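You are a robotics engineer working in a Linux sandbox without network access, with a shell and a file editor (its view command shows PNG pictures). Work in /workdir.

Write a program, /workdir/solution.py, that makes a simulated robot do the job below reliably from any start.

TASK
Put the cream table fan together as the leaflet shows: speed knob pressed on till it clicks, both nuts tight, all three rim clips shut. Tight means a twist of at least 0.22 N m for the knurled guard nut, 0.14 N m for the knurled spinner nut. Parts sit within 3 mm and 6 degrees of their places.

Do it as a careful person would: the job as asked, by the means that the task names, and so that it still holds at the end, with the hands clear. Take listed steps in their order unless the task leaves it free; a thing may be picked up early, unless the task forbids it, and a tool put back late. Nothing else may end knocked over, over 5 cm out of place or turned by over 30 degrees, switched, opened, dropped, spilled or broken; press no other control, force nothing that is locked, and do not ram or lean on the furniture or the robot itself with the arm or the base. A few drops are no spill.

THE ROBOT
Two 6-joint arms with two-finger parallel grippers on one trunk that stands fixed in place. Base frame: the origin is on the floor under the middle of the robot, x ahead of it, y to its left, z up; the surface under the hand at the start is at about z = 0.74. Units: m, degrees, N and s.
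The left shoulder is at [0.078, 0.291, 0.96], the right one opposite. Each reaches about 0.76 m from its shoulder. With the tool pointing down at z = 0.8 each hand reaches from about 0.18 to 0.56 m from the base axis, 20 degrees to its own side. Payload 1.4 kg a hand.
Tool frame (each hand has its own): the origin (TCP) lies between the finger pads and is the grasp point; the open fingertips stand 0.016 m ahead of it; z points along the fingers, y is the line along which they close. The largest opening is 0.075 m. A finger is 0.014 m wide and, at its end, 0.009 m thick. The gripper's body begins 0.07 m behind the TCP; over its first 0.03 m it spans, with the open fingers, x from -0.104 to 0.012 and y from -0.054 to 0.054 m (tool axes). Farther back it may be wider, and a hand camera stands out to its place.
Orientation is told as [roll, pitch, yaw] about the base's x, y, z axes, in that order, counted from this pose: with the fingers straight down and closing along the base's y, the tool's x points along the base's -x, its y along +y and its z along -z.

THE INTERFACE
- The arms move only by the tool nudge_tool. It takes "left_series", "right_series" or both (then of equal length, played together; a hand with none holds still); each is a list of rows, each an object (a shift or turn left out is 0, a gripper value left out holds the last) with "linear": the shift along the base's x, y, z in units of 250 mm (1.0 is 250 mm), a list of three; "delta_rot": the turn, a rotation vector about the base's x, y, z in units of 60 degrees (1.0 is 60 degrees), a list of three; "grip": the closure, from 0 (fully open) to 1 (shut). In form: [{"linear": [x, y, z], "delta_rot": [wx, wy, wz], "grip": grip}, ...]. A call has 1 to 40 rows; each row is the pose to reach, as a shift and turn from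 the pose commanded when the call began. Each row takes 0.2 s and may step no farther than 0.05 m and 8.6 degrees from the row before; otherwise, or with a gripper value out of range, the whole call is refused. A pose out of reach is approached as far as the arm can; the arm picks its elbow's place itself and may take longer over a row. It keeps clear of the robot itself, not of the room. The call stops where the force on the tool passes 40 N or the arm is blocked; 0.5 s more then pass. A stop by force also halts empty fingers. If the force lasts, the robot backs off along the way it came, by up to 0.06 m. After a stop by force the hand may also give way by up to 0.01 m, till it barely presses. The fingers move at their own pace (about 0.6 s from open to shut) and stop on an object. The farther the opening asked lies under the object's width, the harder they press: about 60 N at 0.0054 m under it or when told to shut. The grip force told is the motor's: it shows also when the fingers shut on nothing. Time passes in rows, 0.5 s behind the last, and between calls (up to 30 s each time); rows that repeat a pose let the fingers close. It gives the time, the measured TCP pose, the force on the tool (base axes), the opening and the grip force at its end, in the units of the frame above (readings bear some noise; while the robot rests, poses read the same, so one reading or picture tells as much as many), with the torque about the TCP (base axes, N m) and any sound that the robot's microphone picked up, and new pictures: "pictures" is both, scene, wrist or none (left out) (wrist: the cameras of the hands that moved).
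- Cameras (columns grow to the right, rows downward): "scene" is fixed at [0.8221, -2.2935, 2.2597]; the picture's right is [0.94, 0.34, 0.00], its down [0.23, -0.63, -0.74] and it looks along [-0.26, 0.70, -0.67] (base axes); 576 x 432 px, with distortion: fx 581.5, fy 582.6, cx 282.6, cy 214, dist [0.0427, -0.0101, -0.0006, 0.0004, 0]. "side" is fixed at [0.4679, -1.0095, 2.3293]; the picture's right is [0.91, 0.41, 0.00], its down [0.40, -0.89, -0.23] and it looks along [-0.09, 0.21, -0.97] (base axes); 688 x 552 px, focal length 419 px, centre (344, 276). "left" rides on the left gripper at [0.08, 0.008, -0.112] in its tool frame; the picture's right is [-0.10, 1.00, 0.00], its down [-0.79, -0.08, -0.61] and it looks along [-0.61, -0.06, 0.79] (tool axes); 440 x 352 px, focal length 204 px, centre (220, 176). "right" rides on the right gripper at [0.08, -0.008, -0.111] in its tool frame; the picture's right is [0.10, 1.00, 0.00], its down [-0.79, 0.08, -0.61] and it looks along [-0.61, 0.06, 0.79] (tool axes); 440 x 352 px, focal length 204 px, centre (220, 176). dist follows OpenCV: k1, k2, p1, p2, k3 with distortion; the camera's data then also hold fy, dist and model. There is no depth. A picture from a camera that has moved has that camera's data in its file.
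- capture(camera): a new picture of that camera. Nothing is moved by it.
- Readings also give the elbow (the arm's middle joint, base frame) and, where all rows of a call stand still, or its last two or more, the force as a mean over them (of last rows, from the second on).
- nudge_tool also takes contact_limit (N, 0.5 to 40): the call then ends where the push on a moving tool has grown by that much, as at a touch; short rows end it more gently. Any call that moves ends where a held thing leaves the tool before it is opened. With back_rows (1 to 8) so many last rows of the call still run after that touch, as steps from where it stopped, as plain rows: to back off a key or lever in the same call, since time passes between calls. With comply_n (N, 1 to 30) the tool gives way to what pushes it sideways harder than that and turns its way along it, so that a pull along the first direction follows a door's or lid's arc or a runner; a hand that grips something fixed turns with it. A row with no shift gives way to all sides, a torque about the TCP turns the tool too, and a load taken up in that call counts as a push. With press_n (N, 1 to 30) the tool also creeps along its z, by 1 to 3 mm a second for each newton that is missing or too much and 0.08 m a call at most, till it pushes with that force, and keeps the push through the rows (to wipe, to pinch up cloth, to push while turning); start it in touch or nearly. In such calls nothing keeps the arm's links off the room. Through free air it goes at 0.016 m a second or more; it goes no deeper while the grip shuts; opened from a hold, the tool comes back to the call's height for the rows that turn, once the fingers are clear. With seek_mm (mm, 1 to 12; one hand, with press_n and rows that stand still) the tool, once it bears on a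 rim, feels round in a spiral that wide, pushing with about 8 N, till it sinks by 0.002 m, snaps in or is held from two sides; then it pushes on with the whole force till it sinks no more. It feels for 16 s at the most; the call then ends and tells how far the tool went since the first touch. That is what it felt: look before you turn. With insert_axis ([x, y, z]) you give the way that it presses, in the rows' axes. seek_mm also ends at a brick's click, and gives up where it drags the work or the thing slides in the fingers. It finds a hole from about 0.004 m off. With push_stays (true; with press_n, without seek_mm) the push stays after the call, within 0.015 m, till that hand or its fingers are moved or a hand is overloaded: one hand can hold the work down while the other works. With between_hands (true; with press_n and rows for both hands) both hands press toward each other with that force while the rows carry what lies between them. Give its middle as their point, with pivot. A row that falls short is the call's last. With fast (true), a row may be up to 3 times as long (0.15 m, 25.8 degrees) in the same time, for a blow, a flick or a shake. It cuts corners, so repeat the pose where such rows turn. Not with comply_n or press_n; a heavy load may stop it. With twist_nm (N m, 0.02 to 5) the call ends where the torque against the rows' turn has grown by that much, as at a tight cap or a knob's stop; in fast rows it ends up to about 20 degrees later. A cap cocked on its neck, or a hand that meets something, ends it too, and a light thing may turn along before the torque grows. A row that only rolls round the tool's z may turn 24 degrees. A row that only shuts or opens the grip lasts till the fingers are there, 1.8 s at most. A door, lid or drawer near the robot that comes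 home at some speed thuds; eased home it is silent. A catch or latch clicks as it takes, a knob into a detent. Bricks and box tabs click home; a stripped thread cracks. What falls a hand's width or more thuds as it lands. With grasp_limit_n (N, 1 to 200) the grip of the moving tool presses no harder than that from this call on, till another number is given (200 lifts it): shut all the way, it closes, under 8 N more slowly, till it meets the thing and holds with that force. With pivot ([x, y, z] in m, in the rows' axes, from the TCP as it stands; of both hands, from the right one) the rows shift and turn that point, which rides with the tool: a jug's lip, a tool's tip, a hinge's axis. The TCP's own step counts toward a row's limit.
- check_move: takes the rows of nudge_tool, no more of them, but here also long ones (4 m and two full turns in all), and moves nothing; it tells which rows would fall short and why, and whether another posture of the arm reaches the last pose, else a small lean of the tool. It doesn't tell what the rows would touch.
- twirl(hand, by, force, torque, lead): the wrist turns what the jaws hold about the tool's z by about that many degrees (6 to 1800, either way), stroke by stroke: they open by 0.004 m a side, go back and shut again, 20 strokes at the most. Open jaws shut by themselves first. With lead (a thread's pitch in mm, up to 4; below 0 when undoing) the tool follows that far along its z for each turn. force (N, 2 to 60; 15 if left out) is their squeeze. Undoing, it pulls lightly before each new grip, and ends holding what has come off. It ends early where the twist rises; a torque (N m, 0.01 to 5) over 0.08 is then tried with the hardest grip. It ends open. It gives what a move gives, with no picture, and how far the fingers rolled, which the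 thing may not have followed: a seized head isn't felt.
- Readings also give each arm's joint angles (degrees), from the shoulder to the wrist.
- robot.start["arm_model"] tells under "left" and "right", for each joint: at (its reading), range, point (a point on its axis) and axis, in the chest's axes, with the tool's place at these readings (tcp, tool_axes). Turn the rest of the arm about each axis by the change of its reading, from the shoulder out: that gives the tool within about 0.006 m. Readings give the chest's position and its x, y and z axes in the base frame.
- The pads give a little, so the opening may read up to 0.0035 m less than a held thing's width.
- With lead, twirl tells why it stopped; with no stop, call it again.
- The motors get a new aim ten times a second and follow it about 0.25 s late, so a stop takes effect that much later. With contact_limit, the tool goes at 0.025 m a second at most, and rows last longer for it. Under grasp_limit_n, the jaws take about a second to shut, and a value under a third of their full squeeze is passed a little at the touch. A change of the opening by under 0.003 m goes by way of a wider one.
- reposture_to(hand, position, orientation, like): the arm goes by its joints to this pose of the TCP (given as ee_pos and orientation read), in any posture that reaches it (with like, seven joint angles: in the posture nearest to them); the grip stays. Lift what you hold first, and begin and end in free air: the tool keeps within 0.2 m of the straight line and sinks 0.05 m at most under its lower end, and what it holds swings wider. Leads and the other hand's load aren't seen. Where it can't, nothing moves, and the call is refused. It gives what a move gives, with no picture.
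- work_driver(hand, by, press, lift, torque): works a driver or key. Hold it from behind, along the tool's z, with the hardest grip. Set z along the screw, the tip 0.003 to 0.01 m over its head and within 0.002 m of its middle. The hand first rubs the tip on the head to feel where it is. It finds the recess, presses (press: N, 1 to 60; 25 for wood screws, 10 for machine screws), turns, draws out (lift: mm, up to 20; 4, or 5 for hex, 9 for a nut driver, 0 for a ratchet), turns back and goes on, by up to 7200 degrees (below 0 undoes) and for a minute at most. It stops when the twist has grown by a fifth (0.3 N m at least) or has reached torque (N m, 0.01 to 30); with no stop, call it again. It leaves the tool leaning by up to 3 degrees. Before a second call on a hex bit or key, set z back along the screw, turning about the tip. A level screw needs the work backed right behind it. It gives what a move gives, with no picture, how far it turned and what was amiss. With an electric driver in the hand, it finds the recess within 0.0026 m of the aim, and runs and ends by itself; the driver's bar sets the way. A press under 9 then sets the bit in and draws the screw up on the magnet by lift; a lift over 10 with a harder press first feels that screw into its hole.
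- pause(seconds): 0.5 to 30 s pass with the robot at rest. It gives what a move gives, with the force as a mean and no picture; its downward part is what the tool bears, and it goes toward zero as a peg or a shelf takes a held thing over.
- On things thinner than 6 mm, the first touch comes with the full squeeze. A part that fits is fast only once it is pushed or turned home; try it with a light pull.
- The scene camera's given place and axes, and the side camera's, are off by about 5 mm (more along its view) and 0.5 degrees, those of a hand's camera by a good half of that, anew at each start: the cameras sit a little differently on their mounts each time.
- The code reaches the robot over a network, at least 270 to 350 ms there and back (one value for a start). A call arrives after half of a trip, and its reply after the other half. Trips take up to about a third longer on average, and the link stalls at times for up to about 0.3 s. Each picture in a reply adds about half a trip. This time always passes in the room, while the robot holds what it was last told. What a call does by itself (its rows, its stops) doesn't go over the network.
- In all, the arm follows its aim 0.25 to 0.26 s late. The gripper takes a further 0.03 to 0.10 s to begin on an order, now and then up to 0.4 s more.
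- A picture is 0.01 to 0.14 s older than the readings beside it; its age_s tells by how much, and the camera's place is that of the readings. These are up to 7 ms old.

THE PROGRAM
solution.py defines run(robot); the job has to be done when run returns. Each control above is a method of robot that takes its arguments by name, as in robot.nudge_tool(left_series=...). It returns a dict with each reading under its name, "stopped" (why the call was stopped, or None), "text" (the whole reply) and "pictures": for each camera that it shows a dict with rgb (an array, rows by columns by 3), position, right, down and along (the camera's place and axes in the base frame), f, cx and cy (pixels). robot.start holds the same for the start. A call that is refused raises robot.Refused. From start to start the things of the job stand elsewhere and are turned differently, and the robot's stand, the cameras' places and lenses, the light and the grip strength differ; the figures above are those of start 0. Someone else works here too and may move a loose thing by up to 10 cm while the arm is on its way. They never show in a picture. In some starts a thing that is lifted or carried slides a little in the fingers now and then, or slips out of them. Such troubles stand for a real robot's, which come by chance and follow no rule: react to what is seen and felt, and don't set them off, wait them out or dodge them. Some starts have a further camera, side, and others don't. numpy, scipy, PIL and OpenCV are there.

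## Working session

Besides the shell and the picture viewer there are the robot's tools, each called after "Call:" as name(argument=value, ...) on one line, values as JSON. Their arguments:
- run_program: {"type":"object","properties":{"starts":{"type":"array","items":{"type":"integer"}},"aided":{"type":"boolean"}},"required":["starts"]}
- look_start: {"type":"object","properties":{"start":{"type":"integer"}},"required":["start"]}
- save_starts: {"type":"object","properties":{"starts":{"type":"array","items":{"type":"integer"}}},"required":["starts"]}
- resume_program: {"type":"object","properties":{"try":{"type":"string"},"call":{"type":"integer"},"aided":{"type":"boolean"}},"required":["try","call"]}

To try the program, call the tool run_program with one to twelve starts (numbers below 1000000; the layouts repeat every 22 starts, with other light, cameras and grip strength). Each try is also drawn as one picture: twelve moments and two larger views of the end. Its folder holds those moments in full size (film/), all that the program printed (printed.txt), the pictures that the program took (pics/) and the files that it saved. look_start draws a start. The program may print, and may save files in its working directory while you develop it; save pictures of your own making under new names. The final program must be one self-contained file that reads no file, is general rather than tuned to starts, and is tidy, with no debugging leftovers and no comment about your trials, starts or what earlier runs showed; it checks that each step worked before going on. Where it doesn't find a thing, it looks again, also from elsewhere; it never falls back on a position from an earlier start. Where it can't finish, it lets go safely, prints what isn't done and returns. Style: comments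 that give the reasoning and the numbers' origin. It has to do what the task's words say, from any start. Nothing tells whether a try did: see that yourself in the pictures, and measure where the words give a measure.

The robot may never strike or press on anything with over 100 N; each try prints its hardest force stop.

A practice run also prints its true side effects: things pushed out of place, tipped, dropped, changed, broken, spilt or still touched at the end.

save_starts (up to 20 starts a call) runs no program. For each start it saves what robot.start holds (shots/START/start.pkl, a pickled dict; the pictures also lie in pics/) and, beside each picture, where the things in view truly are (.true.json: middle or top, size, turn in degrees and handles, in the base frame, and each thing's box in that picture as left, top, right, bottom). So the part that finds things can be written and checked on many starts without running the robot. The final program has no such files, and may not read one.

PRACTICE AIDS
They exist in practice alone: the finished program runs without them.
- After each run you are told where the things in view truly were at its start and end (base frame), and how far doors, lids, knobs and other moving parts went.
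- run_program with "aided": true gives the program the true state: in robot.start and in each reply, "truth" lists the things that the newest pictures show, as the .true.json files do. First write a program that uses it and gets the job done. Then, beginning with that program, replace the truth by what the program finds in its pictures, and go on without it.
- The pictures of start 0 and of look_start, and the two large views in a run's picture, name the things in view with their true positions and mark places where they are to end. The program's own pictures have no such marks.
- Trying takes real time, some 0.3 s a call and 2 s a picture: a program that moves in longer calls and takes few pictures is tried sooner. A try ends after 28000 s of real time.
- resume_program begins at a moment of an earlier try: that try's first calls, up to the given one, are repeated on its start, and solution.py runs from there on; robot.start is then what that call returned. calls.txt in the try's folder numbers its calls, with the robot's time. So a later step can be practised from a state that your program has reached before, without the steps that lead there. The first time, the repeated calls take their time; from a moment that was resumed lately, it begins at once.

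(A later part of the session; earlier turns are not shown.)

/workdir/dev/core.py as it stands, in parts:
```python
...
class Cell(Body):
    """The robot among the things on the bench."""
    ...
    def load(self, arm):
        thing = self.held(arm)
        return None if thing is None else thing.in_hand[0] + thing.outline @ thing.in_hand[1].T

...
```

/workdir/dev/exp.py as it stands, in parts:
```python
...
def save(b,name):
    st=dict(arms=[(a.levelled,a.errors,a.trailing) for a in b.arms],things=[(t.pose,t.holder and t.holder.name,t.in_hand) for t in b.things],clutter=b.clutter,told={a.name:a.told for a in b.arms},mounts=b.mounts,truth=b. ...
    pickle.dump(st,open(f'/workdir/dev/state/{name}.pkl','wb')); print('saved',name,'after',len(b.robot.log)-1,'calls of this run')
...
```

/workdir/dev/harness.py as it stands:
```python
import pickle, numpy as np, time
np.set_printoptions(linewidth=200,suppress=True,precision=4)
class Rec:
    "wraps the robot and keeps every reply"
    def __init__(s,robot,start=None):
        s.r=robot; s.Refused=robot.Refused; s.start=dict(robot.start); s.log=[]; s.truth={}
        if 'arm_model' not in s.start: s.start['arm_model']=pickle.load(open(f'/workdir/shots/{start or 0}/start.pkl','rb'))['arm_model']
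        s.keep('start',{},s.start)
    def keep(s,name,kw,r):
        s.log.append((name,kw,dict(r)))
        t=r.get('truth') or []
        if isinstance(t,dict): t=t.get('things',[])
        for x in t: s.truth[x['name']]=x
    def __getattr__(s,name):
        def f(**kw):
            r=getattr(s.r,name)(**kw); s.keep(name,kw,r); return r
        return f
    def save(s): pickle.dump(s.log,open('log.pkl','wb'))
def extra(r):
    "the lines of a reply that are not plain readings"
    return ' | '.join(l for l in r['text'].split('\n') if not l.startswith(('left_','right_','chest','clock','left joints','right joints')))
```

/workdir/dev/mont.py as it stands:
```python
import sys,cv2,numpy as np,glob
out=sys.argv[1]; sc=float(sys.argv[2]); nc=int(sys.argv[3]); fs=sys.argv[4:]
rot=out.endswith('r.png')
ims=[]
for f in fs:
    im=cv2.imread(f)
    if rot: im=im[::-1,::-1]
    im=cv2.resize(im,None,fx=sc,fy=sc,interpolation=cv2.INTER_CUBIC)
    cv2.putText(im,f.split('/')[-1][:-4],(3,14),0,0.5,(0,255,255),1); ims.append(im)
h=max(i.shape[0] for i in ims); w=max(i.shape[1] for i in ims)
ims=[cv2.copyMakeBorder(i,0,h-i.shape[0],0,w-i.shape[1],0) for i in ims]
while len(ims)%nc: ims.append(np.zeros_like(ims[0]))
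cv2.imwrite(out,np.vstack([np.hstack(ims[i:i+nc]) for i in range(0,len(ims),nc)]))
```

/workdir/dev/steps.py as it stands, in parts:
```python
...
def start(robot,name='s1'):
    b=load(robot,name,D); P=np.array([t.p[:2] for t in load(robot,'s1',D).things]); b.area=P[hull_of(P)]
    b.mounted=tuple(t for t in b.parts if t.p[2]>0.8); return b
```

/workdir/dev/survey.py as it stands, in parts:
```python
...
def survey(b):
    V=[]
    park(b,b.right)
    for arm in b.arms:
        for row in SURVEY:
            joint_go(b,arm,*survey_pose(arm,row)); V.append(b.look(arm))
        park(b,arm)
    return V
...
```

View /workdir/pics/ar.png

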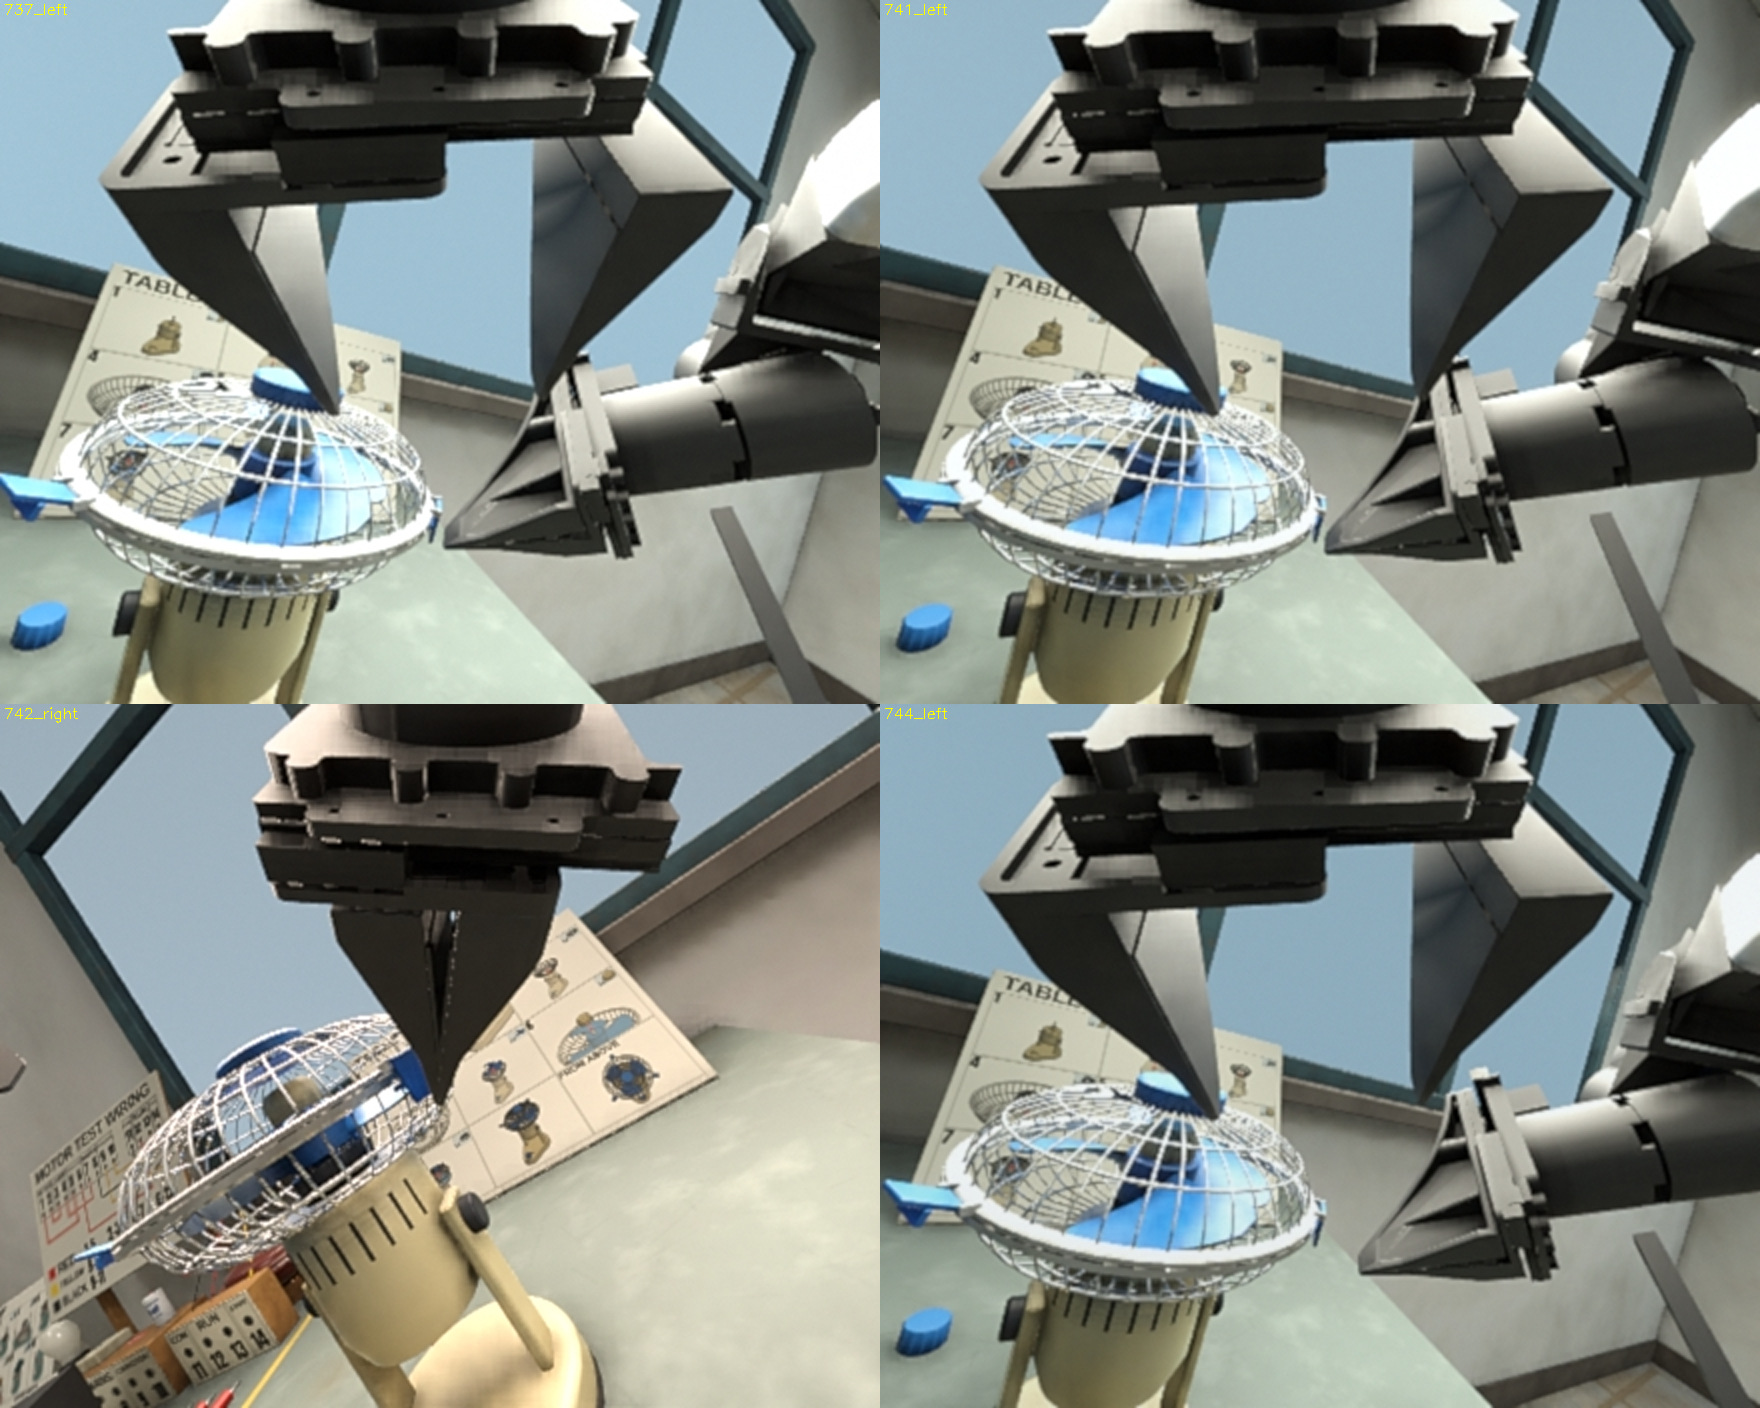

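```bash
cd /workdir
python3 dev/mont.py pics/a.png 0.75 6 $(for k in 0 1 2 3 4 5 6 7 8 9 10 11 23 24 25 26 27 28; do echo shots/$k/pics/000_left.png; done) $(for k in 0 1 2 3 4 5; do echo shots/$k/pics/000_right.png; done)
```

```text
(no output)
```

View /workdir/pics/a.png

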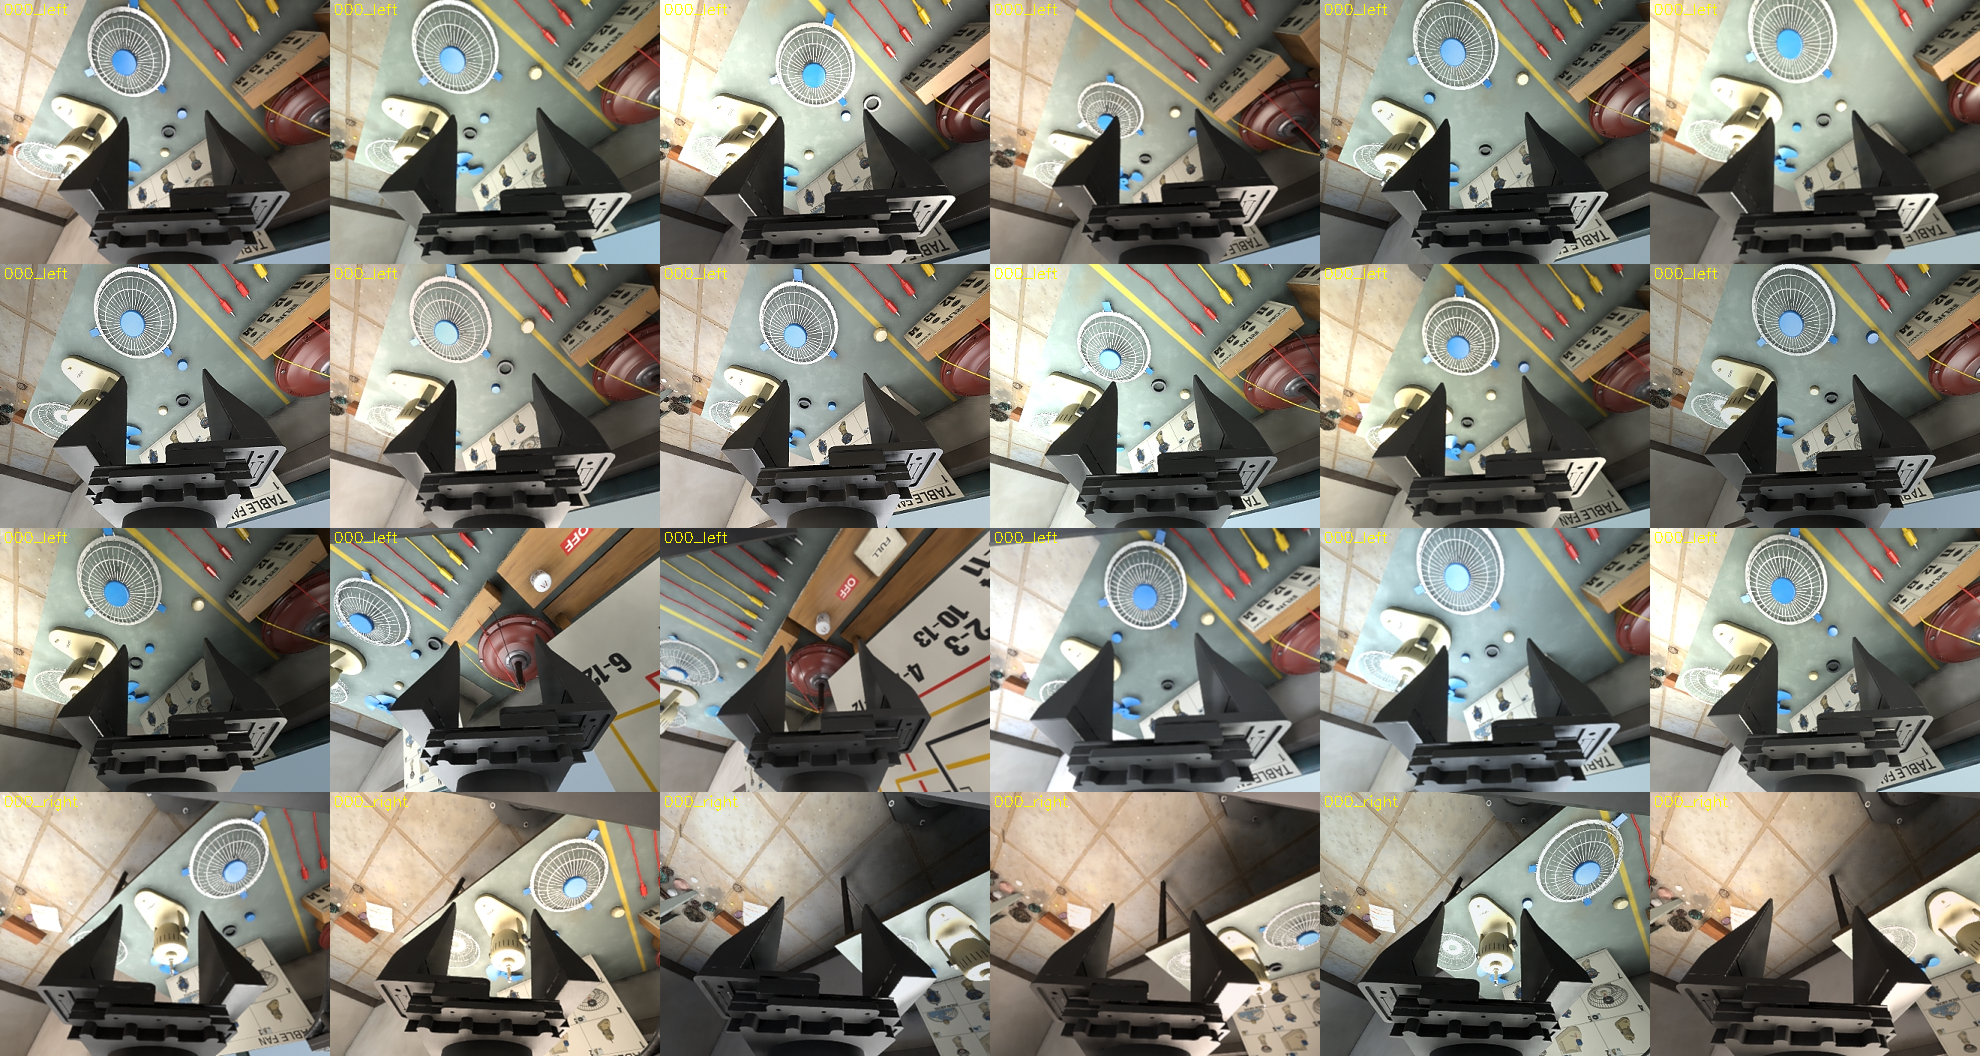

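```bash
cd /workdir && python3 - <<'E'
import pickle,numpy as np,json,glob
for k in range(40):
    s=pickle.load(open(f'shots/{k}/start.pkl','rb'))
    print(k,np.round(s['left_ee_pos'],2),np.round(s['left_orientation']),np.round(s['right_ee_pos'],2),np.round(s['right_orientation']),np.round(s['chest position'],3),list(s['pictures']),round(s['pictures']['left']['f']),s['pictures']['left']['rgb'].shape[:2],'dist' in s['pictures']['left'])
T={}
for f in glob.glob('shots/1/pics/*.true.json')+glob.glob('shots/23/pics/*.true.json')+glob.glob('shots/24/pics/*.true.json'):
    for x in json.load(open(f))['things']: T.setdefault(x['name'],x)
for n,x in T.items(): print(n,x.get('centre'),x.get('size'),x.get('yaw'),x.get('foot_top_z'))
E
```

```text
0 [0.29 0.16 1.01] [-1.  0. -0.] [ 0.26 -0.09  1.01] [-0.  0.  0.] [-0.    0.    0.96] ['scene', 'right', 'left', 'side'] 204 (352, 440) False
1 [0.29 0.16 1.01] [-0.  0.  0.] [ 0.26 -0.1   1.01] [0. 0. 0.] [0.   0.   0.96] ['scene', 'right', 'left', 'side'] 204 (352, 440) False
2 [0.3  0.13 1.01] [-1.  0. -0.] [ 0.26 -0.46  1.01] [-1.  0. -0.] [-0.   -0.    0.96] ['scene', 'right', 'left', 'side'] 204 (352, 440) False
3 [0.31 0.13 1.01] [-0.  0. -0.] [ 0.26 -0.46  1.01] [-1. -0. -0.] [ 0.   -0.    0.96] ['scene', 'right', 'left', 'side'] 204 (352, 440) False
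4 [0.3  0.15 1.01] [ 0. -0. -0.] [ 0.25 -0.1   1.01] [ 1. -0.  0.] [ 0.   -0.    0.96] ['scene', 'right', 'left', 'side'] 204 (352, 440) False
5 [0.3  0.14 1.01] [ 0. -0.  0.] [ 0.27 -0.45  1.01] [-1.  0.  0.] [0.   0.   0.96] ['scene', 'right', 'left', 'side'] 204 (352, 440) False
6 [0.3  0.14 1.01] [ 0. -0.  0.] [ 0.27 -0.45  1.01] [-1. -0. -0.] [-0.   -0.    0.96] ['scene', 'right', 'left', 'side'] 204 (352, 440) False
7 [0.28 0.18 1.01] [ 0.  0. -0.] [ 0.27 -0.45  1.01] [-1. -0. -0.] [-0.   -0.    0.96] ['scene', 'right', 'left', 'side'] 204 (352, 440) False
8 [0.29 0.16 1.01] [ 0.  1. -0.] [ 0.27 -0.45  1.01] [-1. -0. -0.] [-0.   -0.    0.96] ['scene', 'right', 'left', 'side'] 204 (352, 440) False
9 [0.29 0.16 1.01] [ 0. -0. -0.] [ 0.26 -0.46  1.01] [-1.  0. -0.] [-0.   -0.    0.96] ['scene', 'right', 'left', 'side'] 204 (352, 440) False
10 [0.29 0.17 1.01] [ 0. -0. -0.] [ 0.28 -0.44  1.01] [-1.  0.  0.] [-0.    0.    0.96] ['scene', 'right', 'left', 'side'] 204 (352, 440) False
11 [0.29 0.15 1.01] [ 0.  1. -0.] [ 0.31 -0.13  1.01] [-0.  0.  0.] [0.   0.   0.96] ['scene', 'right', 'left', 'side'] 204 (352, 440) False
12 [0.24 0.49 1.01] [1. 0. 0.] [ 0.28 -0.43  1.01] [-1.  0. -0.] [ 0.   -0.    0.96] ['scene', 'right', 'left', 'side'] 204 (352, 440) False
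13 [0.29 0.16 1.01] [-0.  0. -0.] [ 0.26 -0.46  1.01] [-1.  0. -0.] [0.   0.   0.96] ['scene', 'right', 'left', 'side'] 204 (352, 440) False
14 [0.26 0.46 1.01] [ 1. -0.  0.] [ 0.26 -0.46  1.01] [-1. -0. -0.] [0.   0.   0.96] ['scene', 'right', 'left', 'side'] 204 (352, 440) False
15 [0.3  0.16 1.01] [-0. -1. -0.] [ 0.25 -0.1   1.01] [-0. -0.  0.] [-0.    0.    0.96] ['scene', 'right', 'left', 'side'] 204 (352, 440) False
16 [0.26 0.46 1.01] [ 1. -0.  0.] [ 0.3  -0.14  1.01] [0. 0. 0.] [ 0.   -0.    0.96] ['scene', 'right', 'left', 'side'] 204 (352, 440) False
17 [0.26 0.46 1.01] [ 1.  0. -0.] [ 0.29 -0.16  1.01] [0. 0. 0.] [-0.   -0.    0.96] ['scene', 'right', 'left', 'side'] 204 (352, 440) False
18 [0.26 0.09 1.01] [ 0. -0. -0.] [ 0.24 -0.49  1.01] [-1.  0. -0.] [0.   0.   0.96] ['scene', 'right', 'left', 'side'] 204 (352, 440) False
19 [0.28 0.18 1.01] [ 0. -0.  0.] [ 0.26 -0.1   1.01] [-0. -0.  0.] [-0.   -0.    0.96] ['scene', 'right', 'left', 'side'] 204 (352, 440) False
20 [0.27 0.45 1.01] [ 1. -0.  0.] [ 0.29 -0.17  1.01] [-0. -0.  0.] [-0.    0.    0.96] ['scene', 'right', 'left', 'side'] 204 (352, 440) False
21 [0.24 0.49 1.01] [1. 0. 0.] [ 0.28 -0.44  1.01] [-1. -1.  0.] [-0.    0.    0.96] ['scene', 'right', 'left', 'side'] 204 (352, 440) False
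22 [0.28 0.18 1.01] [-0.  0. -0.] [ 0.27 -0.45  1.01] [-1. -0. -0.] [-0.    0.    0.96] ['scene', 'right', 'left', 'side'] 204 (352, 440) False
23 [0.29 0.17 1.01] [ 0. -0. -0.] [ 0.28 -0.44  1.01] [-1.  0.  0.] [0.   0.   0.96] ['scene', 'right', 'left', 'side'] 204 (352, 440) False
24 [0.26 0.47 1.01] [ 1. -0.  0.] [ 0.31 -0.13  1.01] [-0. -0.  0.] [0.   0.   0.96] ['scene', 'right', 'left', 'side'] 204 (352, 440) False
25 [0.26 0.46 1.01] [ 1. -0.  0.] [ 0.26 -0.46  1.01] [-1. -0. -0.] [0.   0.   0.96] ['scene', 'right', 'left', 'side'] 204 (352, 440) False
26 [0.25 0.1  1.01] [-0. -0. -0.] [ 0.26 -0.46  1.01] [-1.  0.  0.] [-0.    0.    0.96] ['scene', 'right', 'left', 'side'] 204 (352, 440) False
27 [0.3  0.16 1.01] [-0.  0. -0.] [ 0.26 -0.09  1.01] [-0. -0.  0.] [0.   0.   0.96] ['scene', 'right', 'left', 'side'] 204 (352, 440) False
28 [0.3  0.14 1.01] [-0.  0. -0.] [ 0.27 -0.45  1.01] [-1. -0. -0.] [-0.    0.    0.96] ['scene', 'right', 'left', 'side'] 204 (352, 440) False
29 [0.29 0.17 1.01] [ 0.  0. -0.] [ 0.27 -0.44  1.01] [-1.  0. -0.] [-0.    0.    0.96] ['scene', 'right', 'left', 'side'] 204 (352, 440) False
30 [0.25 0.47 1.01] [1. 0. 0.] [ 0.27 -0.45  1.01] [-1. -0. -0.] [-0.    0.    0.96] ['scene', 'right', 'left', 'side'] 204 (352, 440) False
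31 [0.26 0.46 1.01] [ 1. -0.  0.] [ 0.26 -0.46  1.01] [-1.  0. -0.] [-0.   -0.    0.96] ['scene', 'right', 'left', 'side'] 204 (352, 440) False
32 [0.28 0.18 1.01] [ 0. -0.  0.] [ 0.26 -0.1   1.01] [ 0. -0.  0.] [-0.   -0.    0.96] ['scene', 'right', 'left', 'side'] 204 (352, 440) False
33 [0.25 0.48 1.01] [1. 0. 0.] [ 0.27 -0.45  1.01] [-1. -0. -0.] [-0.   -0.    0.96] ['scene', 'right', 'left', 'side'] 204 (352, 440) False
34 [0.32 0.23 1.01] [-0.  0.  0.] [ 0.28 -0.43  1.01] [-1. -0. -0.] [-0.    0.    0.96] ['scene', 'right', 'left', 'side'] 204 (352, 440) False
35 [0.29 0.16 1.01] [-0.  0. -0.] [ 0.26 -0.46  1.01] [-1.  0. -0.] [0.   0.   0.96] ['scene', 'right', 'left', 'side'] 204 (352, 440) False
36 [0.26 0.46 1.01] [ 1. -0.  0.] [ 0.26 -0.46  1.01] [-1. -0.  0.] [ 0.   -0.    0.96] ['scene', 'right', 'left', 'side'] 204 (352, 440) False
37 [0.25 0.48 1.01] [1. 0. 0.] [ 0.27 -0.44  1.01] [-0. -0. -0.] [0.   0.   0.96] ['scene', 'right', 'left', 'side'] 204 (352, 440) False
38 [0.26 0.46 1.01] [ 1. -0.  0.] [ 0.25 -0.11  1.01] [-0.  0.  0.] [-0.   -0.    0.96] ['scene', 'right', 'left', 'side'] 204 (352, 440) False
39 [0.3  0.15 1.01] [-0. -0.  0.] [ 0.26 -0.47  1.01] [-1. -0. -0.] [-0.   -0.    0.96] ['scene', 'right', 'left', 'side'] 204 (352, 440) False
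cream table fan [0.429, -0.07, 0.841] [0.124, 0.184, 0.203] -42.0 [0.74, 0.943]
rear guard [0.563, -0.206, 0.757] [0.18, 0.18, 0.034] -38.0 [0.74, 0.774]
blue propeller [0.67, -0.009, 0.753] [0.144, 0.145, 0.026] 39.0 [0.74, 0.766]
front guard [0.289, 0.08, 0.768] [0.187, 0.187, 0.056] -35.0 [0.74, 0.796]
speed knob [0.462, 0.11, 0.749] [0.027, 0.027, 0.018] 54.0 [0.74, 0.758]
knurled guard nut [0.514, 0.054, 0.747] [0.045, 0.045, 0.015] 136.0 [0.74, 0.755]
knurled spinner nut [0.354, 0.254, 0.749] [0.031, 0.031, 0.019] -148.0 [0.74, 0.759]
back rim clip [0.349, 0.164, 0.748] None None None
right rim clip [0.332, -0.014, 0.748] None None None
left rim clip [0.186, 0.09, 0.748] None None None
red plug [0.288, 0.285, 0.746] [0.012, 0.012, 0.053] -45.0 [0.74, 0.752]
red test lead [0.181, 0.207, 0.742] None None None
yellow plug [0.232, 0.342, 0.746] [0.012, 0.012, 0.053] -45.0 [0.74, 0.752]
yellow test lead [0.124, 0.263, 0.742] None None None
```

```bash
cd /workdir && cat > solution.py <<'E'
import sys
sys.path.insert(0,'/workdir/dev')
from exp import *
def run(robot):
    robot=Rec(robot); b=Cell(robot); survey(b); robot.save()
    print({extra(r) for n,k,r in robot.log[1:] if n=='nudge_tool'})
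E
```

```text
(no output)
```

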